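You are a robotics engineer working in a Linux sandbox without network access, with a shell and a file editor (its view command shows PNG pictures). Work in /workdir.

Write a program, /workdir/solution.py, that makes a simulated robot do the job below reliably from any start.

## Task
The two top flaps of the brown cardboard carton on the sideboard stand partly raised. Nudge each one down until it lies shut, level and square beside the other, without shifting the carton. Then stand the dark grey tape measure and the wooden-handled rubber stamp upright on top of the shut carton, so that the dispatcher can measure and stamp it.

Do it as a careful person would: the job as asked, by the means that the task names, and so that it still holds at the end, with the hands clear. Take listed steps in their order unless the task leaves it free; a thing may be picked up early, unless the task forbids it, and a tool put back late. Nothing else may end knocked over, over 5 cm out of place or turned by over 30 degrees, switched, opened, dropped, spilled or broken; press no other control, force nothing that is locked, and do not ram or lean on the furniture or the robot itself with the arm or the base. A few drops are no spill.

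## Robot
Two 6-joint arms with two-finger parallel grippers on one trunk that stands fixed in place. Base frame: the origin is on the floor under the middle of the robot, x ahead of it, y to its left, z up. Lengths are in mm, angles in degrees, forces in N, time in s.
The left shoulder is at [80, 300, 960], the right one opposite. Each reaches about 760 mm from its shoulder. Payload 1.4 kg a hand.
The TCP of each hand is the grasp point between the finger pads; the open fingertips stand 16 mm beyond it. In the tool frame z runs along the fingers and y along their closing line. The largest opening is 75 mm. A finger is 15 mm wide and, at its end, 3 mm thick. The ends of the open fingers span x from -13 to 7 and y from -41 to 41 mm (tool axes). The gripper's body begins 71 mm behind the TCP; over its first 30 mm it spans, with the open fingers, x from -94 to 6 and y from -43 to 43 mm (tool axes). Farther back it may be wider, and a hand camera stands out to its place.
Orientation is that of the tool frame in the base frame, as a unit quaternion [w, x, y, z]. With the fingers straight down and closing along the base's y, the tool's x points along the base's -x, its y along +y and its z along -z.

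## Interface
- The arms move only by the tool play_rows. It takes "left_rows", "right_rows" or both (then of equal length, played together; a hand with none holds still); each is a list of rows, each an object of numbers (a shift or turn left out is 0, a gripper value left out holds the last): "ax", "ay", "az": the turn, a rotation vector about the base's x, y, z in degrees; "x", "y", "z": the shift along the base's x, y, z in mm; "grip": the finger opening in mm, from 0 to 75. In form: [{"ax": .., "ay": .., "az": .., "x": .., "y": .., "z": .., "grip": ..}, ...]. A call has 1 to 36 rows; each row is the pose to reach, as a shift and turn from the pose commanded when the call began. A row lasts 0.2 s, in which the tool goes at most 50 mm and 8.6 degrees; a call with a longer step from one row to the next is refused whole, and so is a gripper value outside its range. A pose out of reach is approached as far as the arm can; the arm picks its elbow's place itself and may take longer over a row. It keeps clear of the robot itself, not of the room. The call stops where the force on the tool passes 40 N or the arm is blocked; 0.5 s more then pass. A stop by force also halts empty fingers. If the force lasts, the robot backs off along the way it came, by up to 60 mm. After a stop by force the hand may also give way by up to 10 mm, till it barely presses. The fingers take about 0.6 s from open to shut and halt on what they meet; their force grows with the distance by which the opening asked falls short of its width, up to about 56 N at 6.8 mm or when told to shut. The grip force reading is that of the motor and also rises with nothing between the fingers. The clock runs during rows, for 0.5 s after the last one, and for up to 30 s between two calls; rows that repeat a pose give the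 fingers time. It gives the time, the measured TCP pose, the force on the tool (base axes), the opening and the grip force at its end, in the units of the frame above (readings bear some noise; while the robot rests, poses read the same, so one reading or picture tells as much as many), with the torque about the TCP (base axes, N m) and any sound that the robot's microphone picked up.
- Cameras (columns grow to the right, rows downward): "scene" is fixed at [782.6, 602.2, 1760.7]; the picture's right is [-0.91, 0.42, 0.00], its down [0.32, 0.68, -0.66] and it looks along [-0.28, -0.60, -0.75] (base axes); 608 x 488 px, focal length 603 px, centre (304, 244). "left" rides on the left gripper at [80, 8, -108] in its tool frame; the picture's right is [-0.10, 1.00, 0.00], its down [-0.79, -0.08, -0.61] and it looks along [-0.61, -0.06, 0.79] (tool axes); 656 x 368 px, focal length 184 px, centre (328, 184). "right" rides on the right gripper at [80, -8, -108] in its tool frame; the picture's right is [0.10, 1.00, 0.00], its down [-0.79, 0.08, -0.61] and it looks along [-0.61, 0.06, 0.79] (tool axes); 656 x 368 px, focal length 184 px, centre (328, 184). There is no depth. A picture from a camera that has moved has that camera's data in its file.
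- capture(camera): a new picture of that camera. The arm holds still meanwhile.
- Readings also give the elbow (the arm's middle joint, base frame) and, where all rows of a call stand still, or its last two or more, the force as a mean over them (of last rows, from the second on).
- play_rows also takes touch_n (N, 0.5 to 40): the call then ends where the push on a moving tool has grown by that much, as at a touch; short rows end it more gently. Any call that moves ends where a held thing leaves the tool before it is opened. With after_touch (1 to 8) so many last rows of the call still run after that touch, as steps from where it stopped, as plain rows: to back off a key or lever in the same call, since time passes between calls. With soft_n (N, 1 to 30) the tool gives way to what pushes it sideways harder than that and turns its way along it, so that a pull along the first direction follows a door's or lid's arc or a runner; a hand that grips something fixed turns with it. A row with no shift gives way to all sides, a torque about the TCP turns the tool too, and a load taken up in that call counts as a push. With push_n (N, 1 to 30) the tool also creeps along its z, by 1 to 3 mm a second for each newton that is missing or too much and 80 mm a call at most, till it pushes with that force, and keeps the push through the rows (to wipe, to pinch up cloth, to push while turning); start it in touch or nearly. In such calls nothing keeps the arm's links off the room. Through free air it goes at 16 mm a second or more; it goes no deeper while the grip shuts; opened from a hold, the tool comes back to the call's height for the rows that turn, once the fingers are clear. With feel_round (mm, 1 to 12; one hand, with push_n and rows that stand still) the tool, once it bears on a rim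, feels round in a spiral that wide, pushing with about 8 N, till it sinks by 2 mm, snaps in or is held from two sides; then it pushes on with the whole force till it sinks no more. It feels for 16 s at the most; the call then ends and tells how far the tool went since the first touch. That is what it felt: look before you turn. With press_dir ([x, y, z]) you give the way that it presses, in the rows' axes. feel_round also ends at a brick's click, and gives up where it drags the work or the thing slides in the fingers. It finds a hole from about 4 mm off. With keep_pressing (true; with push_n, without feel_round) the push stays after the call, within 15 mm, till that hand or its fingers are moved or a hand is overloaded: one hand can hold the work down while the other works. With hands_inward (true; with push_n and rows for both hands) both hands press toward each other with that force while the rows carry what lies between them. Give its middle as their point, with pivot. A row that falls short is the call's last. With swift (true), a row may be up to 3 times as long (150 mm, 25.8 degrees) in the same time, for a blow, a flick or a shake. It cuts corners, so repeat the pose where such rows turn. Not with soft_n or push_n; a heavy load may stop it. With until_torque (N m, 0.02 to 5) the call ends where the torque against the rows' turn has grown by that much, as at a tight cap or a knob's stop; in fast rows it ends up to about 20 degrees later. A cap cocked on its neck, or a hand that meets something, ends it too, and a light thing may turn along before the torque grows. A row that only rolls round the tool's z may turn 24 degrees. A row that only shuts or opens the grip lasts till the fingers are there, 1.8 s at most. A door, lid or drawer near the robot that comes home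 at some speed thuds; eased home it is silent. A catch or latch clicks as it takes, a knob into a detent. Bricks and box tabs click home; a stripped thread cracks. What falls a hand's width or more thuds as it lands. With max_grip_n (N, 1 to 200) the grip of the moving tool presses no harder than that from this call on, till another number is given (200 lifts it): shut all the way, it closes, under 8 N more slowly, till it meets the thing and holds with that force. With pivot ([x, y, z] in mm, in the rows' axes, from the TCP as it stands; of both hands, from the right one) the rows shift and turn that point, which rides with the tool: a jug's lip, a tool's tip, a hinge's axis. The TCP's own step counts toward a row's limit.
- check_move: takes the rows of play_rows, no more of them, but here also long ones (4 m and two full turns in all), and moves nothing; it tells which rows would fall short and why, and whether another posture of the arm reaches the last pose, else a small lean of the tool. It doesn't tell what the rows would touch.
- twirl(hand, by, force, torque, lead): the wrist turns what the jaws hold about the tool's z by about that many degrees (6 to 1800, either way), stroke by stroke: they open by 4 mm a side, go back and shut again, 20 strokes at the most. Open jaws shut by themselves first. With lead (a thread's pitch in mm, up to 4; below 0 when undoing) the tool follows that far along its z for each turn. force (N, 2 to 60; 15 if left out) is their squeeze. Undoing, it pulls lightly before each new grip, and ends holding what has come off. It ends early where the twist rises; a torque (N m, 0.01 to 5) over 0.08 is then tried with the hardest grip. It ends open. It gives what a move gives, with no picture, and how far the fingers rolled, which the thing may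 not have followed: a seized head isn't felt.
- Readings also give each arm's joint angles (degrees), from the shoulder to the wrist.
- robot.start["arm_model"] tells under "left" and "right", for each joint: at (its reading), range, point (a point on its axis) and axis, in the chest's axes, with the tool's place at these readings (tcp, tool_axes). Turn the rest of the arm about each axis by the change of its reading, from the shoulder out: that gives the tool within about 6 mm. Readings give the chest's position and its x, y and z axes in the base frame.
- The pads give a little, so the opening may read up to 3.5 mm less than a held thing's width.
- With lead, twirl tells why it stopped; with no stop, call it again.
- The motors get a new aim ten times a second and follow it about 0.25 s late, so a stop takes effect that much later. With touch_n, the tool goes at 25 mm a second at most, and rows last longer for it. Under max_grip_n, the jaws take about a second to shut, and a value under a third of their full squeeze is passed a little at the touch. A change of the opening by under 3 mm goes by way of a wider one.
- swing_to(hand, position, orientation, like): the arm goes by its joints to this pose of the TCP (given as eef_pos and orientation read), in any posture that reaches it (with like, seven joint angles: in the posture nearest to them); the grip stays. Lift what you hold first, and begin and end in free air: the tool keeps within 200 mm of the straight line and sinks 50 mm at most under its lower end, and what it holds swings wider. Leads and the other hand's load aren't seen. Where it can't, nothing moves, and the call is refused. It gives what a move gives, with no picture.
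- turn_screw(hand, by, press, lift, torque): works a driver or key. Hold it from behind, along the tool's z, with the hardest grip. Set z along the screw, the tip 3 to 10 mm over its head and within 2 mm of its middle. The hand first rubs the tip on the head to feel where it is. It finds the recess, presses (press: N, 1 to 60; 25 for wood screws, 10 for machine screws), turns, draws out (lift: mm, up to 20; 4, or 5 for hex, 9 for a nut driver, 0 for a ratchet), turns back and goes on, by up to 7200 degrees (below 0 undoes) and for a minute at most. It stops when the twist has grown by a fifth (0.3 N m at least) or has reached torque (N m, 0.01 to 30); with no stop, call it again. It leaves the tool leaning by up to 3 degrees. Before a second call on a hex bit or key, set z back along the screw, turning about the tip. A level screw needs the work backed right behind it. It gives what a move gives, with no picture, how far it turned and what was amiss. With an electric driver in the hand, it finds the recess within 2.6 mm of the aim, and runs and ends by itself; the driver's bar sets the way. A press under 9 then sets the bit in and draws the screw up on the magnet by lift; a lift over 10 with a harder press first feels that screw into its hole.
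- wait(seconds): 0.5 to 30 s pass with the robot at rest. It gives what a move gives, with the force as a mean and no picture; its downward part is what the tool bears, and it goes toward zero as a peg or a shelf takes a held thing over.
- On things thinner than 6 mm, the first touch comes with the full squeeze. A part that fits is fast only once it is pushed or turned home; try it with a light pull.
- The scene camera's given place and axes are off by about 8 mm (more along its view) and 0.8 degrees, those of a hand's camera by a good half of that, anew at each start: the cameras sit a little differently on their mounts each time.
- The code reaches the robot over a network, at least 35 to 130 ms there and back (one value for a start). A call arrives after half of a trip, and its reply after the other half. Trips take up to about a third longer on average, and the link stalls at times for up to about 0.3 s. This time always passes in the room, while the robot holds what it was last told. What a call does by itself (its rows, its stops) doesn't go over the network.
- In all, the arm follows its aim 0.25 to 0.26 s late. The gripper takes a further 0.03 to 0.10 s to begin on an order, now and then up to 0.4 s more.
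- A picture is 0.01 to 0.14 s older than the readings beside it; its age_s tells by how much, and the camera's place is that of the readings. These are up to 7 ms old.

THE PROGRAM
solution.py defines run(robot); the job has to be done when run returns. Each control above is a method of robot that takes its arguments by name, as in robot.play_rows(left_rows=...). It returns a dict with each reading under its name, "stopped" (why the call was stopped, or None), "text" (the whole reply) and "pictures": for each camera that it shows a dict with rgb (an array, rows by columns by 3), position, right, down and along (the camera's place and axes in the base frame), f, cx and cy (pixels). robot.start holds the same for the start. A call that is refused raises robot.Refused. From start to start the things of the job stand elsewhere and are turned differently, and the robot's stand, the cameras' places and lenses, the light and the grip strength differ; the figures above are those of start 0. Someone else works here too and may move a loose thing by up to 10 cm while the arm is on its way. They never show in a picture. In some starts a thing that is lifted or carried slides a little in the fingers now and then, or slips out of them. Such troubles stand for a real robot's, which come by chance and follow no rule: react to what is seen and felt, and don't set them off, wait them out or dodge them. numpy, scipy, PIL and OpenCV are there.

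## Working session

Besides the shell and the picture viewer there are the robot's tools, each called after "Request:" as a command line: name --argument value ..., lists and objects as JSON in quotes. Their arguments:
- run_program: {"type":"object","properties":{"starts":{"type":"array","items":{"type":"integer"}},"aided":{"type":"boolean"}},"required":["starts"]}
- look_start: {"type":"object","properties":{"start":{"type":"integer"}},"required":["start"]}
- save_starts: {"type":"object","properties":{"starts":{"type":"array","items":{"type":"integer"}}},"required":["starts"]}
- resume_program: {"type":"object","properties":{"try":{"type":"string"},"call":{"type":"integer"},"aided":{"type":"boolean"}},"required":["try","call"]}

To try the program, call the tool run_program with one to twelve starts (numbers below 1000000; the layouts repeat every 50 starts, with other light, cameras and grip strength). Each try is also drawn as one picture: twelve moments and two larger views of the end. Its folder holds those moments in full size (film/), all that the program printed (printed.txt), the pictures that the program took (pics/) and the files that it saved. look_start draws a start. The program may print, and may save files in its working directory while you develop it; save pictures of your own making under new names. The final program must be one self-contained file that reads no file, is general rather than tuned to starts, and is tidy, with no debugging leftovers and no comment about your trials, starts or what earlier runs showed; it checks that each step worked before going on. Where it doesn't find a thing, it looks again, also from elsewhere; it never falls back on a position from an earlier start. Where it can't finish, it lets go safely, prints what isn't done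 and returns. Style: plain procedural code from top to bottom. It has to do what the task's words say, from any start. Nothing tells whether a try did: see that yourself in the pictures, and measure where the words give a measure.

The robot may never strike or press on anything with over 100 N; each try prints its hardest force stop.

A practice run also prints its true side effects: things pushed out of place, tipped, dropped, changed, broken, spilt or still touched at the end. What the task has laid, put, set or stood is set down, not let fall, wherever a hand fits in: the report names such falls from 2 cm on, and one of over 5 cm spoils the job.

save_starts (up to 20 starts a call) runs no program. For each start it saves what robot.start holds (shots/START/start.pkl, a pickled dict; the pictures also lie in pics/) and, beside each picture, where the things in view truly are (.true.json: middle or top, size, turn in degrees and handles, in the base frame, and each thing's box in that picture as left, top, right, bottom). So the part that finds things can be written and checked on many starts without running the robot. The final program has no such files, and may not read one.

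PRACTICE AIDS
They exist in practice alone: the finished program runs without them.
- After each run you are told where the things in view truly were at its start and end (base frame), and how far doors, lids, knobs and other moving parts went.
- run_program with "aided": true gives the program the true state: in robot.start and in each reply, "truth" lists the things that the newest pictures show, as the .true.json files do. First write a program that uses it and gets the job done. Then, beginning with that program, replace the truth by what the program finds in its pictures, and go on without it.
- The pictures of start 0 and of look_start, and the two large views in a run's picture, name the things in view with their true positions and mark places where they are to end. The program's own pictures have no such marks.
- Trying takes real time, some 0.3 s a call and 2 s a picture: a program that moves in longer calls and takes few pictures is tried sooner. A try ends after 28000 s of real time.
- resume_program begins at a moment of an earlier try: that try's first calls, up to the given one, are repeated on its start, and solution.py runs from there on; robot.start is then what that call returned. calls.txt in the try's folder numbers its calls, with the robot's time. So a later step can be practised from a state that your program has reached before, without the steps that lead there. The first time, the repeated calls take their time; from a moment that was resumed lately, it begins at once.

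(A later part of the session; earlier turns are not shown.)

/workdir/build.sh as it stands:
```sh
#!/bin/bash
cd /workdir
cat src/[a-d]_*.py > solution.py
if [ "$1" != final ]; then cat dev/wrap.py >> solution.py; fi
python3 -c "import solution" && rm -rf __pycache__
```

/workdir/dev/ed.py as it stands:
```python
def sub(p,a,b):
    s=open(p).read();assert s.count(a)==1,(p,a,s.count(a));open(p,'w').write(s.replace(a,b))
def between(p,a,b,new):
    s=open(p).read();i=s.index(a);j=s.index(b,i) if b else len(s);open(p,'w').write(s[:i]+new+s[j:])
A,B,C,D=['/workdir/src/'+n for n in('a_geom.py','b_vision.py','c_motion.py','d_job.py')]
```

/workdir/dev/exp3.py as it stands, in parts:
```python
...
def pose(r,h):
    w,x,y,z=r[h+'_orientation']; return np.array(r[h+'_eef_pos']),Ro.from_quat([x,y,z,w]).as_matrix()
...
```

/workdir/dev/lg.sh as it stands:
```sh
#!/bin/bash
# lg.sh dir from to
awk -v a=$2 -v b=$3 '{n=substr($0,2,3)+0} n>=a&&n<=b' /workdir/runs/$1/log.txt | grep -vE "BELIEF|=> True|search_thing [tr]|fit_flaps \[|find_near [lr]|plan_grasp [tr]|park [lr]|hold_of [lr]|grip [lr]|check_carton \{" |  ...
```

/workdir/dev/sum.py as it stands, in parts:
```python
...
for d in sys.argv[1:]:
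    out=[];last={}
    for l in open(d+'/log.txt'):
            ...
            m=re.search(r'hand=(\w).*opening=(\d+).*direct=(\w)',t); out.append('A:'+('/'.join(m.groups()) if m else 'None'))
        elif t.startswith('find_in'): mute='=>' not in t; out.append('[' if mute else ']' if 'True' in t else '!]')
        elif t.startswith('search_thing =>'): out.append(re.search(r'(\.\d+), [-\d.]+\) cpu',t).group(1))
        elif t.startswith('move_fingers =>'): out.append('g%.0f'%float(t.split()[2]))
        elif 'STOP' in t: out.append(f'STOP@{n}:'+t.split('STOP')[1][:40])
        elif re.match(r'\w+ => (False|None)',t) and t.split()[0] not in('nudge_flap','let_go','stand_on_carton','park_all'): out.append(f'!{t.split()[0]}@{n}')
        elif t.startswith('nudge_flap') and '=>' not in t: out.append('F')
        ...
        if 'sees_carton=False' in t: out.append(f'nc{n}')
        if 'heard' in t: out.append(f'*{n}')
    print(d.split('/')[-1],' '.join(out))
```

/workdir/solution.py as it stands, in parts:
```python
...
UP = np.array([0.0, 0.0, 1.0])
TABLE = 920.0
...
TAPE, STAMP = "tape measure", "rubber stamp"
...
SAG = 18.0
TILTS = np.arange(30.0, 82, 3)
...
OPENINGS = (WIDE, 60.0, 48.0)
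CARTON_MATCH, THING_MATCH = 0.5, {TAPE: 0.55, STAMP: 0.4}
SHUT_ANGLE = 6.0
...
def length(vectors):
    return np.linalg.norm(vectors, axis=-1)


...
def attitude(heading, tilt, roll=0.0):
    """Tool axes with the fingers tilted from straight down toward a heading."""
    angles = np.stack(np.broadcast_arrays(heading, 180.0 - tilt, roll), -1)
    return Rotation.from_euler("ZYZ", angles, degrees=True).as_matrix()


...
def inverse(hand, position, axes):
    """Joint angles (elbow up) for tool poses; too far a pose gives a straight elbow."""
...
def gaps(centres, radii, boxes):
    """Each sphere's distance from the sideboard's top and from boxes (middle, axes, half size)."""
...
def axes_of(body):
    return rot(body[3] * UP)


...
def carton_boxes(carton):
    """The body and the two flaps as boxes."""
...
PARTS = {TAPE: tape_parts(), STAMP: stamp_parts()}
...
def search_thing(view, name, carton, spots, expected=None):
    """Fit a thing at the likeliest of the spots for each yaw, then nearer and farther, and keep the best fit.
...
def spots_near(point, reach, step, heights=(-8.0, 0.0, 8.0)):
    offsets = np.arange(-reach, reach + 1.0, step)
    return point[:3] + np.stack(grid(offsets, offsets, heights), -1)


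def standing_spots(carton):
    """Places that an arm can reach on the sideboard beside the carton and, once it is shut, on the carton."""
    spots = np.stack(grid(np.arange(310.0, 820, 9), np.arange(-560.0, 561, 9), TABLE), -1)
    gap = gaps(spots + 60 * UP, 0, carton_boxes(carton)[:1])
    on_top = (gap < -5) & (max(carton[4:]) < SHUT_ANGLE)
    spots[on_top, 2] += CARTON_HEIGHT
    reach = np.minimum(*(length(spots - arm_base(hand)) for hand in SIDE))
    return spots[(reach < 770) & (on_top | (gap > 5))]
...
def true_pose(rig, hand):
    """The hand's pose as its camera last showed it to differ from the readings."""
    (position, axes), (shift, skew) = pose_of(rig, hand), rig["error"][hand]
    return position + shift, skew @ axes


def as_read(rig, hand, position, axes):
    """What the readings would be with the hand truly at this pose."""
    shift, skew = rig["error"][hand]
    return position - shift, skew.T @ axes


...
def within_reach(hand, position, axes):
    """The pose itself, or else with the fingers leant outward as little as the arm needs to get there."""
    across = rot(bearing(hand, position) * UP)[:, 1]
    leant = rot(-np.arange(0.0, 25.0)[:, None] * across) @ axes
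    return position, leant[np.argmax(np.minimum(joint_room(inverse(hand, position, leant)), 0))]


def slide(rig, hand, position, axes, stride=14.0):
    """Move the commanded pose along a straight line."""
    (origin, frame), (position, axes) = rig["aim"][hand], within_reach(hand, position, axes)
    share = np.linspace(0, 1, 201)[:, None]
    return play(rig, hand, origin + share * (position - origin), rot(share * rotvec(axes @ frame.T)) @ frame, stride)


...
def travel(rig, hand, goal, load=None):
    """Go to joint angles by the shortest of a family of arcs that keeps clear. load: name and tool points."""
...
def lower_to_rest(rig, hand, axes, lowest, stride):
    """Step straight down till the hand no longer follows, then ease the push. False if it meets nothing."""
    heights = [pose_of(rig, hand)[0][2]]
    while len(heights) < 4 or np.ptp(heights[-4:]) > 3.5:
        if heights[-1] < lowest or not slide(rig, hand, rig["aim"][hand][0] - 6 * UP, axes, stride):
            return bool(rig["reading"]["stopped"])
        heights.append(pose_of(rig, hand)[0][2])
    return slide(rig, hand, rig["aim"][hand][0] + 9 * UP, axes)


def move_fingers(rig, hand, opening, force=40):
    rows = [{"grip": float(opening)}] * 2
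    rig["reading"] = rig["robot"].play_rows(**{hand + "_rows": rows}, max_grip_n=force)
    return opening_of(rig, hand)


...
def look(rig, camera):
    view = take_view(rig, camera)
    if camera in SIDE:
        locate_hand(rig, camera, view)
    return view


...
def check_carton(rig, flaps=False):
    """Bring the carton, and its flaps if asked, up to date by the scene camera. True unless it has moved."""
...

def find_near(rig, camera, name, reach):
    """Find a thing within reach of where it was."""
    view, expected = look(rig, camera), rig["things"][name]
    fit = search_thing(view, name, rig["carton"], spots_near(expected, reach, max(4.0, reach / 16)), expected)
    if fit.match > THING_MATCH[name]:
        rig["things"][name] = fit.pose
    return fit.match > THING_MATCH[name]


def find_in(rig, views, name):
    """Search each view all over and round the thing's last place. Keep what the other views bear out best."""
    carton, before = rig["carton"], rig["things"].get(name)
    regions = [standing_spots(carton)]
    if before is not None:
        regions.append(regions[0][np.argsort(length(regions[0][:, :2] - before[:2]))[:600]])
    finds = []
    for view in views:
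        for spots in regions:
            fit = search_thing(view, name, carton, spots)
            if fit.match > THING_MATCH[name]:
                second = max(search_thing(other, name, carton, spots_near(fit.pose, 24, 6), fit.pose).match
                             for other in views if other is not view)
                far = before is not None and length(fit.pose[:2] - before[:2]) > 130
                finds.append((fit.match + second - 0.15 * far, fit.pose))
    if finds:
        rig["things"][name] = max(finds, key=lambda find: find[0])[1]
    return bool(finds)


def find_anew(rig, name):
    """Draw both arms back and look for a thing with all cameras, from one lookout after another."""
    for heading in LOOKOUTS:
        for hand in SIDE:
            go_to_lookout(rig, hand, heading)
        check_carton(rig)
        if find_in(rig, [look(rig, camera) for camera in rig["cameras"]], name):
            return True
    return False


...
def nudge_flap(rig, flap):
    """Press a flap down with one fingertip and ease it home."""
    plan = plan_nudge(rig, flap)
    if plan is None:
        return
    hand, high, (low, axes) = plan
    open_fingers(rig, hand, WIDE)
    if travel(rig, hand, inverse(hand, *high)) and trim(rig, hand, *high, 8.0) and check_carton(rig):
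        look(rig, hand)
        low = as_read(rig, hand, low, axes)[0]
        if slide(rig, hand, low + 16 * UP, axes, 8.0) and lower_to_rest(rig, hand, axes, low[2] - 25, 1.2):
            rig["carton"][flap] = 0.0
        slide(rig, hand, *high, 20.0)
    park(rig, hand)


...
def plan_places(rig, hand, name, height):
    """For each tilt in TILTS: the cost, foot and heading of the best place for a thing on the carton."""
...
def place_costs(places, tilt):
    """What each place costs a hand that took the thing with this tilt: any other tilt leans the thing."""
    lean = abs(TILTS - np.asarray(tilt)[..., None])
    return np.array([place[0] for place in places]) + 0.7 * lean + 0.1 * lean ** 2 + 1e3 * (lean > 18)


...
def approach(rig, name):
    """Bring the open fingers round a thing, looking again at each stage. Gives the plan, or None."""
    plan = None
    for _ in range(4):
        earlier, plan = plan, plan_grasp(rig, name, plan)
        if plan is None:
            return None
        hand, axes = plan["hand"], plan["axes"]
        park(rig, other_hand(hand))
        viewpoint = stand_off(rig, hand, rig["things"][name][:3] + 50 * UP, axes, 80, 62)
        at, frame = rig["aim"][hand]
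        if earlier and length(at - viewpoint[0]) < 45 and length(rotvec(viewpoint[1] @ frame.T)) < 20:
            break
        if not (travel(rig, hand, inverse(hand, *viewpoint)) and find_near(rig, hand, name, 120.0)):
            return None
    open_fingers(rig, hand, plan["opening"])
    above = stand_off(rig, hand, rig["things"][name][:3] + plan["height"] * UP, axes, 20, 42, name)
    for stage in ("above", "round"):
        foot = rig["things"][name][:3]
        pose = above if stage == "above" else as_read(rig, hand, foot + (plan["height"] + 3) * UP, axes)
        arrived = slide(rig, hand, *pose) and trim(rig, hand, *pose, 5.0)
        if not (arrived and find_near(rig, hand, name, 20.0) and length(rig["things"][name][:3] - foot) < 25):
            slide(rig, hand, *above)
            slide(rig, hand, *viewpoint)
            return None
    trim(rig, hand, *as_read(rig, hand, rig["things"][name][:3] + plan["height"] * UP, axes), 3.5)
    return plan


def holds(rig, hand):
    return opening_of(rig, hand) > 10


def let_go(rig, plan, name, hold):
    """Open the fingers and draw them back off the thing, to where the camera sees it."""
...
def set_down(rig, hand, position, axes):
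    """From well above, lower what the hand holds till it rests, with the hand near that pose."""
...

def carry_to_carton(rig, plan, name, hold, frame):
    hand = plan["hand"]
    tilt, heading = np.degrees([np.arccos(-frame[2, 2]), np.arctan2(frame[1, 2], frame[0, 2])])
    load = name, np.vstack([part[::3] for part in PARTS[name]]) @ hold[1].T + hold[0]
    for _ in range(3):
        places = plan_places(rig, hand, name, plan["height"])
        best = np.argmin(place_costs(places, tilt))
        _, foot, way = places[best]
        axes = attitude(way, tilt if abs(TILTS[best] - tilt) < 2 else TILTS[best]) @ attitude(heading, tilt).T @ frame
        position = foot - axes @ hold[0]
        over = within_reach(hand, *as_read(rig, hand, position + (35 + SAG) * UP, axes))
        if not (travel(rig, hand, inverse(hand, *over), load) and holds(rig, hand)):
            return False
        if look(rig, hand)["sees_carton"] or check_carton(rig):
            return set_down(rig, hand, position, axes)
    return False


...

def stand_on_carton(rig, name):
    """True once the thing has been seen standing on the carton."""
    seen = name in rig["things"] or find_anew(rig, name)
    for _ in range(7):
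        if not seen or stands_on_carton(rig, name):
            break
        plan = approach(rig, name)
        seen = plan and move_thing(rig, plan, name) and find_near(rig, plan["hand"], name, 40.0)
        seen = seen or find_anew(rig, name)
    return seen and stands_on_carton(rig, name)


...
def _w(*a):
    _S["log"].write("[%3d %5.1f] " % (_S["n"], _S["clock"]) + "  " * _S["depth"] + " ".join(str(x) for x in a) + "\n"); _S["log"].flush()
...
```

```bash
cd /workdir/dev; cat > e.py <<'EOF'
from ed import *
sub(A,"CARTON_MATCH, THING_MATCH = 0.5, {TAPE: 0.55, STAMP: 0.4}","CARTON_MATCH, NEAR_MATCH, SEARCH_MATCH = 0.5, {TAPE: 0.45, STAMP: 0.38}, {TAPE: 0.6, STAMP: 0.38}")
between(D,'def find_near(','def find_anew(','''def find_near(rig, camera, name, reach):
    """Find a thing within reach of where it was."""
    view, expected = look(rig, camera), rig["things"][name]
    fit = search_thing(view, name, rig["carton"], spots_near(expected, reach, max(4.0, reach / 16)), expected)
    moved = length(fit.pose[:3] - expected[:3]) > 25
    found = fit.match > (SEARCH_MATCH if moved else NEAR_MATCH)[name]
    if found:
        rig["things"][name] = fit.pose
    return found


def find_in(rig, views, name):
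    """Search each view all over and round the thing's last place. Keep what the other views bear out best."""
    carton, before = rig["carton"], rig["things"].get(name)
    regions = [standing_spots(carton)]
    if before is not None:
        regions.append(regions[0][np.argsort(length(regions[0][:, :2] - before[:2]))[:600]])
    best = SEARCH_MATCH[name]
    for view in views:
        for spots in regions:
            fit = search_thing(view, name, carton, spots)
            if fit.match < NEAR_MATCH[name]:
                continue
            second = max(search_thing(other, name, carton, spots_near(fit.pose, 24, 6), fit.pose).match
                         for other in views if other is not view)
            far = before is not None and length(fit.pose[:2] - before[:2]) > 130
            merit = fit.match + max(second - 0.5, -0.1 if second else 0) - 0.1 * far
            if merit > best:
                best, rig["things"][name] = merit, fit.pose
    return best > SEARCH_MATCH[name]


''')
sub(C,'+ 9 * UP, axes)','+ 4 * UP, axes)')
sub(D,'low[2] - 25, 1.2)','low[2] - 25, 0.5)')
sub(D,'''        if not (travel(rig, hand, inverse(hand, *viewpoint)) and find_near(rig, hand, name, 120.0)):
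            return None
''','''        if not travel(rig, hand, inverse(hand, *viewpoint)):
            return None
        check_carton(rig)
        if not find_near(rig, hand, name, 120.0):
            return None
    else:
        return None
''')
between(D,'def carry_to_carton(','def stand_on_carton(','''def carry(rig, hand, name, hold, position, axes):
    """Bring what the hand holds to well above a pose. False if it doesn't get there or is lost on the way."""
    load = name, np.vstack([part[::3] for part in PARTS[name]]) @ hold[1].T + hold[0]
    over = within_reach(hand, *as_read(rig, hand, position + (35 + SAG) * UP, axes))
    return holds(rig, hand) and travel(rig, hand, inverse(hand, *over), load) and holds(rig, hand)


def carry_to_carton(rig, plan, name, hold, frame):
    hand = plan["hand"]
    tilt, heading = np.degrees([np.arccos(-frame[2, 2]), np.arctan2(frame[1, 2], frame[0, 2])])
    for _ in range(3):
        places = plan_places(rig, hand, name, plan["height"])
        best = np.argmin(place_costs(places, tilt))
        _, foot, way = places[best]
        axes = attitude(way, tilt if abs(TILTS[best] - tilt) < 2 else TILTS[best]) @ attitude(heading, tilt).T @ frame
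        position = foot - axes @ hold[0]
        if carry(rig, hand, name, hold, position, axes):
            if look(rig, hand)["sees_carton"] or check_carton(rig):
                return set_down(rig, hand, position, axes)
        elif holds(rig, hand):
            check_carton(rig)
        else:
            break
    return False


def move_thing(rig, plan, name):
    """Take the thing between the fingers to the carton, or else to where it is easier to take. False if lost.

    hold is the thing's foot and its axes, in the tool's axes.
    """
    hand = plan["hand"]
    width = move_fingers(rig, hand, 0.0)
    (position, frame), thing = true_pose(rig, hand), rig["things"][name]
    if name == TAPE and width < 36:
        thing[3] = np.degrees(np.arctan2(frame[1, 2], frame[0, 2]))
    hold = (thing[:3] - position) @ frame * [1, 0, 1], frame.T @ axes_of(thing)
    direct = plan["direct"] and width < 38
    rig["turns"][name] += not direct
    aim, axes = rig["aim"][hand]
    done = (holds(rig, hand) and slide(rig, hand, aim + (25 + SAG) * UP, axes) and holds(rig, hand)
            and (carry_to_carton if direct else turn_in_place)(rig, plan, name, hold, frame))
    if not done and carry(rig, hand, name, hold, position, frame):
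        set_down(rig, hand, position, frame)
    elif not done and holds(rig, hand):
        lower_to_rest(rig, hand, rig["aim"][hand][1], TABLE + 20, 3.0)
    let_go(rig, plan, name, hold)
    return done


''')
sub('sum.py',"'park_all'","'raise_hand'")
sub('sum.py','''elif t.startswith('search_thing =>'):''','''elif t.startswith('search_thing =>') and not mute:''')
sub('sum.py','''out.append('[' if mute else ']' if 'True' in t else '!]')''','''out+=['LOST'] if 'False' in t and not mute else []''')
sub('sum.py',"out=[];last={}","out=[];last={};mute=False")
EOF
python3 e.py
cat > inject.py <<'EOF'

# ---- dev only: emulate troubles to exercise the recovery code
_run2 = run
def run(robot):
    rng = np.random.default_rng(int(robot.start["pictures"]["scene"]["rgb"].sum()))
    mode = MODES[rng.integers(len(MODES))]; who = [TAPE, STAMP][rng.integers(2)]; st = {"done": False}
    print("INJECT", mode, who)
    G = globals(); saved = {k: G[k] for k in ("approach", "find_near", "nudge_flap", "play", "carry_to_carton")}
    def shifted(rig, name, lo, hi):
        t = rig["things"][name]
        for _ in range(500):
            a = rng.uniform(0, 6.28); n = t + np.r_[rng.uniform(lo, hi) * np.array([np.cos(a), np.sin(a)]), 0, rng.uniform(-20, 20)]
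            if gaps(n[:3] + 40 * UP, 65, carton_boxes(rig["carton"])[:1]) >= -25.5 and 400 < n[0] < 700 and gaps(n[:3] + 100 * UP, 65, carton_boxes(rig["carton"])[:1]) > 0: break
        _w("INJECT", (n - t).round()); rig["things"][name] = n; st["done"] = True
    def carton(rig):
        a = rng.uniform(0, 6.28); d = np.r_[rng.uniform(30, 100) * np.array([np.cos(a), np.sin(a)]), 0, rng.uniform(-15, 15), 0, 0]
        rig["carton"] = rig["carton"] + d; _w("INJECT", d.round()); st["done"] = True
    def approach(rig, name):
        if mode == "moved" and name == who and not st["done"]: shifted(rig, name, 60, 100)
        return saved["approach"](rig, name)
    def find_near(rig, cam, name, reach):
        if mode == "late" and name == who and reach > 100 and not st.get("over"):
            if not st["done"]: saved["find_near"](rig, cam, name, reach); shifted(rig, name, 70, 100)
            return True
        if st["done"]: st["over"] = True
        return saved["find_near"](rig, cam, name, reach)
    def nudge_flap(rig, flap):
        if mode == "carton" and not st["done"]: carton(rig)
        return saved["nudge_flap"](rig, flap)
    def carry_to_carton(rig, plan, name, *a):
        st["carry"] = name
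        return saved["carry_to_carton"](rig, plan, name, *a)
    def play(rig, hand, P, R, stride):
        if mode.startswith("slip") and st.get("carry") == who and not st["done"]:
            k = int(len(P) * {"slip0": rng.uniform(.1, .2), "slip1": rng.uniform(.2, .8), "slip2": 1}[mode]); st["done"] = True
            saved["play"](rig, hand, P[:k], R[:k], stride); _w("INJECT slip", k)
            move_fingers(rig, hand, 45.0); move_fingers(rig, hand, 0.0)
            return False
        return saved["play"](rig, hand, P, R, stride)
    G.update(approach=approach, find_near=find_near, nudge_flap=nudge_flap, play=play, carry_to_carton=carry_to_carton)
    try: _run2(robot)
    finally: G.update(saved)
EOF
sed -i "s/        if 'heard' in t/        if t.startswith('INJECT'): out.append(re.sub(r'[ .]+',' ',t))\n        if 'heard' in t/" sum.py
cd ..; ./build.sh; cat dev/inject.py >> solution.py; echo 'MODES=["moved","late","carton","slip0","slip1","slip2"]' >> solution.py
```

```text
(no output)
```

Request:
run_program --starts '[105,206,308,410,514,615,716,817,919,1020,1122,1224]' --aided true

```text
start 105: the program ran to its end; ended at 171 s after 92 calls; force stops 0; side effects: none; picture: runs/012_start105/film.png
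truly, at the start (base frame, mm): untaped carton front flap middle [579.0, -39.0, 1076.0], turned to 34.8 degrees (shut 0.0, open 170.0); untaped carton back flap middle [507.0, 55.0, 1076.0], turned to 34.9 degrees (shut 0.0, open 170.0); tape measure middle [583.0, -315.0, 953.0], turned 39.0 degrees; untaped carton middle [543.0, 8.0, 983.0], turned 37.0 degrees; rubber stamp middle [536.0, 246.0, 959.0], turned 157.0 degrees; pin box middle [457.0, 6.0, 954.0], turned 37.0 degrees; bolt box middle [553.0, 78.0, 954.0], turned 37.0 degrees; right case latch middle [537.0, 577.0, 934.0], turned to 100.0 degrees (shut 0.0, open 100.0); fourth sideboard door middle [421.0, 280.0, 477.0], turned to 0.0 degrees (shut 0.0, open 100.0)
truly, at the end (base frame, mm): untaped carton front flap middle [573.0, -32.0, 1048.0], turned to -0.0 degrees (shut 0.0, open 170.0); untaped carton back flap middle [513.0, 48.0, 1048.0], turned to -0.0 degrees (shut 0.0, open 170.0); tape measure middle [542.0, -34.0, 1083.0], turned 28.0 degrees; untaped carton middle [543.0, 8.0, 983.0], turned 37.0 degrees; rubber stamp middle [582.0, 79.0, 1089.0], turned 139.0 degrees
truly, parts that move: untaped carton front flap turns from 0 (shut) to 170 (open) degrees: 34.8 at the start, -0 to 34.8 on the way, -0 at the end; untaped carton back flap turns from 0 (shut) to 170 (open) degrees: 34.9 at the start, -0 to 34.9 on the way, -0 at the end; right case latch turns from 0 (shut) to 100 (open) degrees: 100 at the start, 100 to 100 on the way, 100 at the end; fourth sideboard door turns from 0 (shut) to 100 (open) degrees: 0 at the start, 0 to 0 on the way, 0 at the end
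INJECT carton tape measure
clock 170 calls 92

start 206: the program ran to its end; ended at 160 s after 92 calls; force stops 0; side effects: none; picture: runs/012_start206/film.png
truly, at the start (base frame, mm): untaped carton front flap middle [611.0, 35.0, 1076.0], turned to 34.8 degrees (shut 0.0, open 170.0); untaped carton back flap middle [493.0, 17.0, 1076.0], turned to 34.9 degrees (shut 0.0, open 170.0); tape measure middle [441.0, -226.0, 953.0], turned -146.0 degrees; untaped carton middle [552.0, 26.0, 983.0], turned 98.0 degrees; rubber stamp middle [698.0, 302.0, 959.0], turned -168.0 degrees; right case latch middle [487.0, 627.0, 934.0], turned to 100.0 degrees (shut 0.0, open 100.0); pin box middle [513.0, -51.0, 954.0], turned 98.0 degrees
truly, at the end (base frame, mm): untaped carton front flap middle [602.0, 33.0, 1048.0], turned to -0.0 degrees (shut 0.0, open 170.0); untaped carton back flap middle [502.0, 19.0, 1048.0], turned to -0.0 degrees (shut 0.0, open 170.0); tape measure middle [558.0, -41.0, 1083.0], turned -152.0 degrees; untaped carton middle [552.0, 26.0, 983.0], turned 98.0 degrees; rubber stamp middle [581.0, 78.0, 1089.0], turned 169.0 degrees; right case latch middle [487.0, 627.0, 934.0], turned to 100.0 degrees (shut 0.0, open 100.0)
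truly, parts that move: untaped carton front flap turns from 0 (shut) to 170 (open) degrees: 34.8 at the start, -0 to 34.8 on the way, -0 at the end; untaped carton back flap turns from 0 (shut) to 170 (open) degrees: 34.9 at the start, -0 to 34.9 on the way, -0 at the end; right case latch turns from 0 (shut) to 100 (open) degrees: 100 at the start, 100 to 100 on the way, 100 at the end; tool case lid turns from 180 (shut) to 0 (open) degrees: -0 at the start, -0 to -0 on the way, -0 at the end
INJECT moved tape measure
clock 159 calls 92

start 308: the program ran to its end; ended at 222 s after 126 calls; force stops 0; side effects: pass stamp tipped; pass stamp was dropped, not set down; rubber stamp was let fall 7 cm into its place; picture: runs/012_start308/film.png
truly, at the start (base frame, mm): untaped carton front flap middle [533.0, 104.0, 1076.0], turned to 34.8 degrees (shut 0.0, open 170.0); untaped carton back flap middle [499.0, -10.0, 1076.0], turned to 34.9 degrees (shut 0.0, open 170.0); tape measure middle [569.0, -339.0, 953.0], turned -1.0 degrees; untaped carton middle [516.0, 47.0, 983.0], turned 163.0 degrees; rubber stamp middle [505.0, 230.0, 959.0], turned 146.0 degrees; right case latch middle [487.0, 527.0, 934.0], turned to 100.0 degrees (shut 0.0, open 100.0); pin box middle [568.0, -21.0, 954.0], turned 163.0 degrees
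truly, at the end (base frame, mm): untaped carton front flap middle [531.0, 95.0, 1048.0], turned to -0.0 degrees (shut 0.0, open 170.0); untaped carton back flap middle [501.0, -1.0, 1048.0], turned to -0.0 degrees (shut 0.0, open 170.0); tape measure middle [528.0, 18.0, 1083.0], turned 34.0 degrees; untaped carton middle [516.0, 47.0, 983.0], turned 163.0 degrees; rubber stamp middle [423.0, 52.0, 1066.0], turned 145.0 degrees; right case latch middle [487.0, 527.0, 934.0], turned to 100.0 degrees (shut 0.0, open 100.0); hex socket middle [670.0, 510.0, 936.0], turned -90.0 degrees
truly, parts that move: untaped carton front flap turns from 0 (shut) to 170 (open) degrees: 34.8 at the start, -0 to 34.8 on the way, -0 at the end; untaped carton back flap turns from 0 (shut) to 170 (open) degrees: 34.9 at the start, -0 to 34.9 on the way, -0 at the end; right case latch turns from 0 (shut) to 100 (open) degrees: 100 at the start, 100 to 100 on the way, 100 at the end
INJECT slip2 rubber stamp
Not done: the rubber stamp is not seen standing on the carton.
clock 221 calls 126

start 410: the program ran to its end; ended at 375 s after 219 calls; force stops 0; side effects: tape measure tipped; tape measure was dropped, not set down; tape measure was let fall 6 cm into its place; picture: runs/012_start410/film.png
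truly, at the start (base frame, mm): untaped carton front flap middle [638.0, -64.0, 1076.0], turned to 34.8 degrees (shut 0.0, open 170.0); untaped carton back flap middle [626.0, 54.0, 1076.0], turned to 34.9 degrees (shut 0.0, open 170.0); tape measure middle [486.0, -319.0, 953.0], turned -54.0 degrees; untaped carton middle [632.0, -5.0, 983.0], turned 6.0 degrees; rubber stamp middle [517.0, 325.0, 959.0], turned 98.0 degrees; right case latch middle [437.0, 527.0, 934.0], turned to 100.0 degrees (shut 0.0, open 100.0); pin box middle [557.0, 38.0, 954.0], turned 6.0 degrees; tool case middle [560.0, 615.0, 937.0], turned -90.0 degrees; hex socket middle [650.0, 540.0, 936.0], turned -90.0 degrees; left case latch middle [437.0, 703.0, 934.0], turned to 100.0 degrees (shut 0.0, open 100.0)
truly, at the end (base frame, mm): untaped carton front flap middle [637.0, -55.0, 1048.0], turned to -0.0 degrees (shut 0.0, open 170.0); untaped carton back flap middle [627.0, 45.0, 1048.0], turned to -0.0 degrees (shut 0.0, open 170.0); tape measure middle [432.0, -312.0, 936.0], turned -30.0 degrees; untaped carton middle [632.0, -5.0, 983.0], turned 6.0 degrees; rubber stamp middle [581.0, 31.0, 1089.0], turned 69.0 degrees; right case latch middle [437.0, 527.0, 934.0], turned to 100.0 degrees (shut 0.0, open 100.0); hex socket middle [620.0, 510.0, 936.0], turned -90.0 degrees
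truly, parts that move: untaped carton front flap turns from 0 (shut) to 170 (open) degrees: 34.8 at the start, -0 to 34.8 on the way, -0 at the end; untaped carton back flap turns from 0 (shut) to 170 (open) degrees: 34.9 at the start, -0 to 34.9 on the way, -0 at the end; right case latch turns from 0 (shut) to 100 (open) degrees: 100 at the start, 100 to 100 on the way, 100 at the end; left case latch turns from 0 (shut) to 100 (open) degrees: 100 at the start, 100 to 100 on the way, 100 at the end; tool case lid turns from 180 (shut) to 0 (open) degrees: -0 at the start, -0 to -0 on the way, -0 at the end
INJECT carton tape measure
Not done: the tape measure is not seen standing on the carton.
clock 375 calls 219

start 514: the program ran to its end; ended at 208 s after 128 calls; force stops 0; side effects: none; picture: runs/012_start514/film.png
truly, at the start (base frame, mm): untaped carton front flap middle [646.0, -47.0, 1076.0], turned to 34.8 degrees (shut 0.0, open 170.0); untaped carton back flap middle [758.0, -7.0, 1076.0], turned to 34.9 degrees (shut 0.0, open 170.0); tape measure middle [542.0, -317.0, 953.0], turned 86.0 degrees; untaped carton middle [702.0, -27.0, 983.0], turned -70.0 degrees; rubber stamp middle [477.0, 311.0, 959.0], turned -83.0 degrees; right case latch middle [537.0, 577.0, 934.0], turned to 100.0 degrees (shut 0.0, open 100.0); fourth sideboard door middle [421.0, 280.0, 477.0], turned to 0.0 degrees (shut 0.0, open 100.0)
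truly, at the end (base frame, mm): untaped carton front flap middle [654.0, -44.0, 1048.0], turned to -0.0 degrees (shut 0.0, open 170.0); untaped carton back flap middle [750.0, -10.0, 1048.0], turned to -0.0 degrees (shut 0.0, open 170.0); tape measure middle [659.0, -104.0, 1083.0], turned 18.0 degrees; untaped carton middle [702.0, -27.0, 983.0], turned -70.0 degrees; rubber stamp middle [648.0, 27.0, 1089.0], turned -109.0 degrees; right case latch middle [537.0, 577.0, 934.0], turned to 100.0 degrees (shut 0.0, open 100.0)
truly, parts that move: untaped carton front flap turns from 0 (shut) to 170 (open) degrees: 34.8 at the start, -0 to 34.8 on the way, -0 at the end; untaped carton back flap turns from 0 (shut) to 170 (open) degrees: 34.9 at the start, -0 to 34.9 on the way, -0 at the end; right case latch turns from 0 (shut) to 100 (open) degrees: 100 at the start, 100 to 100 on the way, 100 at the end; fourth sideboard door turns from 0 (shut) to 100 (open) degrees: 0 at the start, 0 to 0 on the way, 0 at the end; left case latch turns from 0 (shut) to 100 (open) degrees: 100 at the start, 100 to 100 on the way, 100 at the end
INJECT late rubber stamp
clock 207 calls 128

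start 615: the program ran to its end; ended at 164 s after 91 calls; force stops 0; side effects: none; picture: runs/012_start615/film.png
truly, at the start (base frame, mm): untaped carton front flap middle [564.0, 17.0, 1076.0], turned to 34.8 degrees (shut 0.0, open 170.0); untaped carton back flap middle [632.0, 115.0, 1076.0], turned to 34.9 degrees (shut 0.0, open 170.0); tape measure middle [722.0, -259.0, 953.0], turned -167.0 degrees; untaped carton middle [598.0, 66.0, 983.0], turned -35.0 degrees; rubber stamp middle [517.0, 305.0, 959.0], turned -46.0 degrees; pin box middle [569.0, 147.0, 954.0], turned -35.0 degrees; bolt box middle [668.0, 79.0, 954.0], turned -35.0 degrees; right case latch middle [587.0, 627.0, 934.0], turned to 100.0 degrees (shut 0.0, open 100.0); fourth sideboard door middle [471.0, 330.0, 477.0], turned to 0.0 degrees (shut 0.0, open 100.0)
truly, at the end (base frame, mm): untaped carton front flap middle [569.0, 25.0, 1048.0], turned to -0.0 degrees (shut 0.0, open 170.0); untaped carton back flap middle [627.0, 107.0, 1048.0], turned to -0.0 degrees (shut 0.0, open 170.0); tape measure middle [546.0, 43.0, 1083.0], turned -146.0 degrees; untaped carton middle [598.0, 66.0, 983.0], turned -35.0 degrees; rubber stamp middle [572.0, 147.0, 1089.0], turned -64.0 degrees
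truly, parts that move: untaped carton front flap turns from 0 (shut) to 170 (open) degrees: 34.8 at the start, -0 to 34.8 on the way, -0 at the end; untaped carton back flap turns from 0 (shut) to 170 (open) degrees: 34.9 at the start, -0 to 34.9 on the way, -0 at the end; right case latch turns from 0 (shut) to 100 (open) degrees: 100 at the start, 100 to 100 on the way, 100 at the end; fourth sideboard door turns from 0 (shut) to 100 (open) degrees: 0 at the start, 0 to 0 on the way, 0 at the end
INJECT carton rubber stamp
clock 163 calls 91

start 716: the program ran to its end; ended at 190 s after 112 calls; force stops 0; side effects: none; picture: runs/012_start716/film.png
truly, at the start (base frame, mm): untaped carton front flap middle [482.0, -5.0, 1076.0], turned to 34.8 degrees (shut 0.0, open 170.0); untaped carton back flap middle [482.0, 113.0, 1076.0], turned to 34.8 degrees (shut 0.0, open 170.0); tape measure middle [559.0, -304.0, 953.0], turned 52.0 degrees; untaped carton middle [482.0, 54.0, 983.0], turned 0.0 degrees; rubber stamp middle [565.0, 214.0, 959.0], turned 38.0 degrees; pin box middle [412.0, 104.0, 954.0], turned 0.0 degrees; right case latch middle [437.0, 527.0, 934.0], turned to 100.0 degrees (shut 0.0, open 100.0); bolt box middle [532.0, 104.0, 954.0], turned 0.0 degrees; tool case middle [560.0, 615.0, 937.0], turned -90.0 degrees; left case latch middle [437.0, 703.0, 934.0], turned to 100.0 degrees (shut 0.0, open 100.0)
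truly, at the end (base frame, mm): untaped carton front flap middle [482.0, 3.0, 1048.0], turned to -0.0 degrees (shut 0.0, open 170.0); untaped carton back flap middle [482.0, 104.0, 1048.0], turned to -0.0 degrees (shut 0.0, open 170.0); tape measure middle [518.0, 24.0, 1083.0], turned 35.0 degrees; untaped carton middle [482.0, 54.0, 983.0], turned 0.0 degrees; rubber stamp middle [417.0, 80.0, 1089.0], turned 28.0 degrees; tool case middle [560.0, 615.0, 937.0], turned -90.0 degrees
truly, parts that move: untaped carton front flap turns from 0 (shut) to 170 (open) degrees: 34.8 at the start, -0 to 34.8 on the way, -0 at the end; untaped carton back flap turns from 0 (shut) to 170 (open) degrees: 34.8 at the start, -0 to 34.8 on the way, -0 at the end; right case latch turns from 0 (shut) to 100 (open) degrees: 100 at the start, 100 to 100 on the way, 100 at the end; left case latch turns from 0 (shut) to 100 (open) degrees: 100 at the start, 100 to 100 on the way, 100 at the end
INJECT slip0 tape measure
clock 189 calls 112

start 817: the program ran to its end; ended at 188 s after 105 calls; force stops 0; side effects: none; picture: runs/012_start817/film.png
truly, at the start (base frame, mm): untaped carton front flap middle [636.0, 39.0, 1076.0], turned to 34.8 degrees (shut 0.0, open 170.0); untaped carton back flap middle [668.0, -75.0, 1076.0], turned to 34.8 degrees (shut 0.0, open 170.0); tape measure middle [686.0, -267.0, 953.0], turned 160.0 degrees; untaped carton middle [652.0, -18.0, 983.0], turned -165.0 degrees; rubber stamp middle [497.0, 271.0, 959.0], turned 106.0 degrees; right case latch middle [537.0, 577.0, 934.0], turned to 100.0 degrees (shut 0.0, open 100.0); bolt box middle [617.0, -80.0, 954.0], turned -165.0 degrees; fourth sideboard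 door middle [421.0, 280.0, 477.0], turned to 0.0 degrees (shut 0.0, open 100.0)
truly, at the end (base frame, mm): untaped carton front flap middle [639.0, 31.0, 1048.0], turned to -0.0 degrees (shut 0.0, open 170.0); untaped carton back flap middle [666.0, -67.0, 1048.0], turned to -0.0 degrees (shut 0.0, open 170.0); tape measure middle [620.0, -66.0, 1083.0], turned -158.0 degrees; untaped carton middle [652.0, -18.0, 983.0], turned -164.0 degrees; rubber stamp middle [576.0, 1.0, 1089.0], turned 79.0 degrees
truly, parts that move: untaped carton front flap turns from 0 (shut) to 170 (open) degrees: 34.8 at the start, -0 to 34.8 on the way, -0 at the end; untaped carton back flap turns from 0 (shut) to 170 (open) degrees: 34.8 at the start, -0 to 34.8 on the way, -0 at the end; right case latch turns from 0 (shut) to 100 (open) degrees: 100 at the start, 100 to 100 on the way, 100 at the end; fourth sideboard door turns from 0 (shut) to 100 (open) degrees: 0 at the start, 0 to 0 on the way, 0 at the end; left case latch turns from 0 (shut) to 100 (open) degrees: 100 at the start, 100 to 100 on the way, 100 at the end
INJECT late rubber stamp
clock 188 calls 105

start 919: the program ran to its end; ended at 147 s after 88 calls; force stops 0; side effects: none; picture: runs/012_start919/film.png
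truly, at the start (base frame, mm): untaped carton front flap middle [520.0, 100.0, 1076.0], turned to 34.8 degrees (shut 0.0, open 170.0); untaped carton back flap middle [414.0, 44.0, 1076.0], turned to 34.9 degrees (shut 0.0, open 170.0); tape measure middle [529.0, -167.0, 953.0], turned 38.0 degrees; untaped carton middle [467.0, 72.0, 983.0], turned 118.0 degrees; rubber stamp middle [496.0, 306.0, 959.0], turned 145.0 degrees; bolt box middle [399.0, 93.0, 954.0], turned 118.0 degrees; pin box middle [455.0, -13.0, 954.0], turned 118.0 degrees; right case latch middle [437.0, 627.0, 934.0], turned to 100.0 degrees (shut 0.0, open 100.0)
truly, at the end (base frame, mm): untaped carton front flap middle [512.0, 96.0, 1048.0], turned to -0.0 degrees (shut 0.0, open 170.0); untaped carton back flap middle [422.0, 48.0, 1048.0], turned to -0.0 degrees (shut 0.0, open 170.0); tape measure middle [497.0, 7.0, 1083.0], turned 34.0 degrees; untaped carton middle [467.0, 72.0, 983.0], turned 118.0 degrees; rubber stamp middle [487.0, 122.0, 1089.0], turned 143.0 degrees; right case latch middle [437.0, 627.0, 934.0], turned to 100.0 degrees (shut 0.0, open 100.0)
truly, parts that move: untaped carton front flap turns from 0 (shut) to 170 (open) degrees: 34.8 at the start, -0 to 34.8 on the way, -0 at the end; untaped carton back flap turns from 0 (shut) to 170 (open) degrees: 34.9 at the start, -0 to 34.9 on the way, -0 at the end; right case latch turns from 0 (shut) to 100 (open) degrees: 100 at the start, 100 to 100 on the way, 100 at the end
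INJECT carton tape measure
clock 147 calls 88

start 1020: the program ran to its end; ended at 169 s after 91 calls; force stops 0; side effects: none; picture: runs/012_start1020/film.png
truly, at the start (base frame, mm): untaped carton front flap middle [485.0, 183.0, 1076.0], turned to 34.8 degrees (shut 0.0, open 170.0); untaped carton back flap middle [479.0, 65.0, 1076.0], turned to 34.8 degrees (shut 0.0, open 170.0); tape measure middle [498.0, -209.0, 953.0], turned 15.0 degrees; untaped carton middle [482.0, 124.0, 983.0], turned 177.0 degrees; rubber stamp middle [462.0, 417.0, 959.0], turned -170.0 degrees; bolt box middle [430.0, 77.0, 954.0], turned 177.0 degrees; pin box middle [549.0, 71.0, 954.0], turned 177.0 degrees; right case latch middle [437.0, 627.0, 934.0], turned to 100.0 degrees (shut 0.0, open 100.0)
truly, at the end (base frame, mm): untaped carton front flap middle [485.0, 174.0, 1048.0], turned to -0.0 degrees (shut 0.0, open 170.0); untaped carton back flap middle [480.0, 74.0, 1048.0], turned to -0.0 degrees (shut 0.0, open 170.0); tape measure middle [451.0, 93.0, 1083.0], turned 44.0 degrees; untaped carton middle [482.0, 124.0, 983.0], turned 177.0 degrees; rubber stamp middle [558.0, 153.0, 1089.0], turned 158.0 degrees
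truly, parts that move: untaped carton front flap turns from 0 (shut) to 170 (open) degrees: 34.8 at the start, -0 to 34.8 on the way, -0 at the end; untaped carton back flap turns from 0 (shut) to 170 (open) degrees: 34.8 at the start, -0 to 34.8 on the way, -0 at the end; right case latch turns from 0 (shut) to 100 (open) degrees: 100 at the start, 100 to 100 on the way, 100 at the end; left case latch turns from 0 (shut) to 100 (open) degrees: 100 at the start, 100 to 100 on the way, 100 at the end
INJECT moved tape measure
clock 169 calls 91

start 1122: the program ran to its end; ended at 162 s after 91 calls; force stops 0; side effects: none; picture: runs/012_start1122/film.png
truly, at the start (base frame, mm): untaped carton front flap middle [472.0, 55.0, 1076.0], turned to 34.8 degrees (shut 0.0, open 170.0); untaped carton back flap middle [514.0, -57.0, 1076.0], turned to 34.8 degrees (shut 0.0, open 170.0); tape measure middle [566.0, -315.0, 953.0], turned 120.0 degrees; untaped carton middle [493.0, -1.0, 983.0], turned -159.0 degrees; rubber stamp middle [532.0, 308.0, 959.0], turned 48.0 degrees; right case latch middle [437.0, 577.0, 934.0], turned to 100.0 degrees (shut 0.0, open 100.0); bolt box middle [464.0, -65.0, 954.0], turned -159.0 degrees; hex socket middle [620.0, 560.0, 936.0], turned -90.0 degrees; pin box middle [576.0, -23.0, 954.0], turned -159.0 degrees
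truly, at the end (base frame, mm): untaped carton front flap middle [475.0, 46.0, 1048.0], turned to -0.0 degrees (shut 0.0, open 170.0); untaped carton back flap middle [511.0, -48.0, 1048.0], turned to -0.0 degrees (shut 0.0, open 170.0); tape measure middle [535.0, -18.0, 1083.0], turned -151.0 degrees; untaped carton middle [493.0, -1.0, 983.0], turned -159.0 degrees; rubber stamp middle [415.0, 0.0, 1089.0], turned -4.0 degrees; right case latch middle [437.0, 577.0, 934.0], turned to 100.0 degrees (shut 0.0, open 100.0); hex socket middle [620.0, 560.0, 936.0], turned -90.0 degrees
truly, parts that move: untaped carton front flap turns from 0 (shut) to 170 (open) degrees: 34.8 at the start, -0 to 34.8 on the way, -0 at the end; untaped carton back flap turns from 0 (shut) to 170 (open) degrees: 34.8 at the start, -0 to 34.8 on the way, -0 at the end; right case latch turns from 0 (shut) to 100 (open) degrees: 100 at the start, 100 to 100 on the way, 100 at the end; left case latch turns from 0 (shut) to 100 (open) degrees: 100 at the start, 100 to 100 on the way, 100 at the end
INJECT moved rubber stamp
clock 161 calls 91

start 1224: the program ran to its end; ended at 161 s after 87 calls; force stops 0; side effects: tape measure was let fall 4 cm into its place; picture: runs/012_start1224/film.png
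truly, at the start (base frame, mm): untaped carton front flap middle [678.0, -79.0, 1076.0], turned to 34.8 degrees (shut 0.0, open 170.0); untaped carton back flap middle [564.0, -47.0, 1076.0], turned to 34.9 degrees (shut 0.0, open 170.0); tape measure middle [513.0, -375.0, 953.0], turned 82.0 degrees; untaped carton middle [621.0, -63.0, 983.0], turned 75.0 degrees; rubber stamp middle [610.0, 289.0, 959.0], turned -38.0 degrees; right case latch middle [437.0, 577.0, 934.0], turned to 100.0 degrees (shut 0.0, open 100.0); bolt box middle [586.0, -2.0, 954.0], turned 75.0 degrees
truly, at the end (base frame, mm): untaped carton front flap middle [670.0, -76.0, 1048.0], turned to -0.0 degrees (shut 0.0, open 170.0); untaped carton back flap middle [572.0, -50.0, 1048.0], turned to -0.0 degrees (shut 0.0, open 170.0); tape measure middle [559.0, -129.0, 1083.0], turned -160.0 degrees; untaped carton middle [621.0, -63.0, 983.0], turned 75.0 degrees; rubber stamp middle [602.0, 26.0, 1089.0], turned -65.0 degrees
truly, parts that move: untaped carton front flap turns from 0 (shut) to 170 (open) degrees: 34.8 at the start, -0 to 34.8 on the way, -0 at the end; untaped carton back flap turns from 0 (shut) to 170 (open) degrees: 34.9 at the start, -0 to 34.9 on the way, -0 at the end; right case latch turns from 0 (shut) to 100 (open) degrees: 100 at the start, 100 to 100 on the way, 100 at the end; tool case lid turns from 180 (shut) to 0 (open) degrees: -0 at the start, -0 to -0 on the way, -0 at the end
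INJECT slip2 tape measure
clock 160 calls 87
```

```bash
cd /workdir && python3 dev/sum.py $(ls -dv runs/012*) | sed -E 's/012_start//' | cut -c1-520; dev/lg.sh 012_start410 28 62 | grep -E "HELD|approach =>|STOP|TRUTH|heard|move_fingers =>" | cut -c1-165
```

```text
105 INJECT [-64 -44 0 5 0 0 ] F !check_carton@9 F *18 F *31 .87 .85 .71 A:r/75/T g32 g54 <me@62 -41 281 130 -11 0> .82 .86 .78 .77 A:l/75/T g29 g52 <st@87 46 -167 130 -18 0> .74 .80 .59
206 F *12 F *25 INJECT [57 32 0 -3 ] .84 .89 .81 .76 A:r/75/T g32 g54 <me@59 117 185 130 -6 0> .69 .73 .62 nc70 .60 A:l/75/T g29 g52 <st@87 -117 -224 130 337 0> .69 .79 .65
308 F F *27 .81 .82 .80 A:r/75/T g32 g54 <me@59 -41 357 130 35 0> .78 .87 g60 .81 .67 A:l/60/T g30 INJECT slip 800 g45 g0 !carry_to_carton@76 g52 <st@79 -82 -178 107 -1 89> !move_thing@79 ANEW@79 LOST LOST LOST !find_anew@97 .82 .20 !find_near@104 A:None ANEW@104 LOST LOST LOST !find_anew@122 .82
410 INJECT [-43 -6 0 -8 0 0 ] F !check_carton@7 F F nc38 .82 nc41 .72 nc44 .74 A:r/75/T g32 STOP@48: stopped in row 8 (right hand): the held !travel@48 !carry_to_carton@48 g52 <me@51 -54 7 -17 24 89> !move_thing@51 ANEW@51 nc61 .41 !find_near@61 A:None ANEW@61 nc71 .40 !find_near@71 A:None ANEW@71 nc81 .42 !find_near@81 A:None ANEW@81 nc91 .50 !find_near@91 A:None ANEW@91 nc101 .40 !find_near@101 A:None ANEW@101 nc111 .41 !find_near@111 A:None ANEW@111 .86 .73 .71 A:l/75/T g28 g52 <st@142 64 -294 130 -29 0> .76 .58
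514 F *14 F *26 .72 .77 .79 A:r/75/F g32 g54 <me@55 -1 10 0 -85 0> .88 .81 g75 .81 .74 A:r/75/T g32 g54 <me@81 118 203 130 17 0> .76 .76 INJECT [-59 63 0 6 ] .05 !find_near@91 A:None ANEW@93 .79 .75 .68 A:l/75/T g30 nc113 <st@114 155 -272 169 -26 6> g52 <st@123 16 -12 -39 0 -6> .69 .60 .63
615 INJECT [-67 61 0 10 0 0 ] F !check_carton@9 F F .89 .82 .72 A:r/75/T g32 g54 <me@62 -176 302 130 21 0> .60 .79 .75 .71 A:l/75/T g29 g52 <st@86 55 -158 130 -18 0> .73 .85 .73
716 F *12 F *25 .83 .77 .67 A:r/75/T g32 INJECT slip 125 g45 g0 !travel@47 !carry_to_carton@47 g52 <me@50 -20 18 0 -6 0> !move_thing@50 ANEW@50 .87 g75 .83 .74 A:r/75/T g32 g54 <me@81 -21 310 130 -11 0> .75 .85 g60 .84 .71 A:l/60/T g30 g52 <st@107 -148 -134 130 -10 0> .58 .65 .71
817 F *15 F .87 .78 .74 A:r/75/T g32 g54 <me@59 -66 201 130 -318 0> .70 .82 INJECT [54 53 0 6 ] .03 !find_near@68 A:None ANEW@70 .88 .79 .72 A:l/75/T g29 g52 <st@100 79 -270 130 -27 0> .69 .91 .57
919 INJECT [-76 -38 0 -9 0 0 ] F !check_carton@7 F nc12 F *25 .85 .83 .72 A:r/75/T g32 g54 <me@57 -32 174 130 -4 0> .70 .86 .83 .76 A:l/75/T g29 g52 <st@83 -9 -184 130 -2 0> .67 .78 .60
1020 F *13 F *28 INJECT [ 82 -18 0 17 ] .80 .90 .79 .72 A:r/75/T g32 g54 <me@61 -47 302 130 29 0> .73 .88 .83 .73 A:l/75/T g30 g52 <st@86 96 -264 130 328 0> .80 .70 .67
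1122 F *13 F *27 nc36 .87 nc39 .81 nc41 .74 A:r/75/T g32 g54 <me@57 -31 297 130 -271 0> .69 INJECT [-49 84 0 5 ] .83 .90 .82 .82 A:l/75/T g29 g52 <st@86 -117 -308 130 -52 0> .74 .95 .66
1224 F *11 F nc36 .74 nc39 .72 nc41 .76 nc43 .65 A:r/75/T g32 INJECT slip 800 g45 g0 !carry_to_carton@48 g52 <me@51 46 246 130 -242 0> !move_thing@51 ANEW@51 .62 .60 .53 A:l/75/T g30 g52 <st@82 -8 -263 130 -27 0> .70 .70 .57
35 TRUTH carton [632. -5. 983.] y6 t0 | measure [ 486. -319. 953.] y-54 t1 | stamp [517. 325. 959.] y98 t0 | -0.0 | -0.0
37 TRUTH carton [632. -5. 983.] y6 t0 | measure [ 486. -319. 953.] y-54 t1 | stamp [517. 325. 959.] y98 t0 | -0.0 | -0.0
38 TRUTH carton [632. -5. 983.] y6 t0 | measure [ 486. -319. 953.] y-54 t1 | stamp [517. 325. 959.] y98 t0 | -0.0 | -0.0
41 TRUTH carton [632. -5. 983.] y6 t0 | measure [ 486. -319. 953.] y-54 t1 | stamp [517. 325. 959.] y98 t0 | -0.0 | -0.0
44 TRUTH carton [632. -5. 983.] y6 t0 | measure [ 486. -319. 953.] y-54 t1 | stamp [517. 325. 959.] y98 t0 | -0.0 | -0.0
45 approach => {cost=15.65 hand=right heading=-51.88 height=45.00 opening=75.00 direct=True}
46 . r 2 -> [ 479.9 -308.2 968.9] A(h-51 t56 r-2) F [-3.3 -1. -0.1] o 31.9 HELD [ 6. 2. 19.] z953 t0
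46 move_fingers => 31.90
47 . r 5 -> [ 474. -307. 991.9] A(h-52 t54 r-5) F [-1.4 -1.1 -5.6] o 31.9 HELD [ 6. 1. 20.] z975 t3
48 . r 15 -> [ 486. -218.8 1125.5] A(h-14 t55 r4) F [2.9 0.9 1.5] o 0.0 STOP stopped in row 8 (right hand): the held thing left the tool; the commanded pose is now t
49 move_fingers => 51.90
51 TRUTH carton [632. -5. 983.] y6 t0 | measure [ 432. -312. 936.] y-30 t90 | stamp [517. 325. 959.] y98 t0 | -0.0 | -0.0
54 TRUTH carton [632. -5. 983.] y6 t0 | measure [ 432. -312. 936.] y-30 t90 | stamp [517. 325. 959.] y98 t0 | -0.0 | -0.0
57 TRUTH carton [632. -5. 983.] y6 t0 | measure [ 432. -312. 936.] y-30 t90 | stamp [517. 325. 959.] y98 t0 | -0.0 | -0.0
57 TRUTH carton [632. -5. 983.] y6 t0 | measure [ 432. -312. 936.] y-30 t90 | stamp [517. 325. 959.] y98 t0 | -0.0 | -0.0
60 TRUTH carton [632. -5. 983.] y6 t0 | measure [ 432. -312. 936.] y-30 t90 | stamp [517. 325. 959.] y98 t0 | -0.0 | -0.0
61 TRUTH carton [632. -5. 983.] y6 t0 | measure [ 432. -312. 936.] y-30 t90 | stamp [517. 325. 959.] y98 t0 | -0.0 | -0.0
61 approach => None
```

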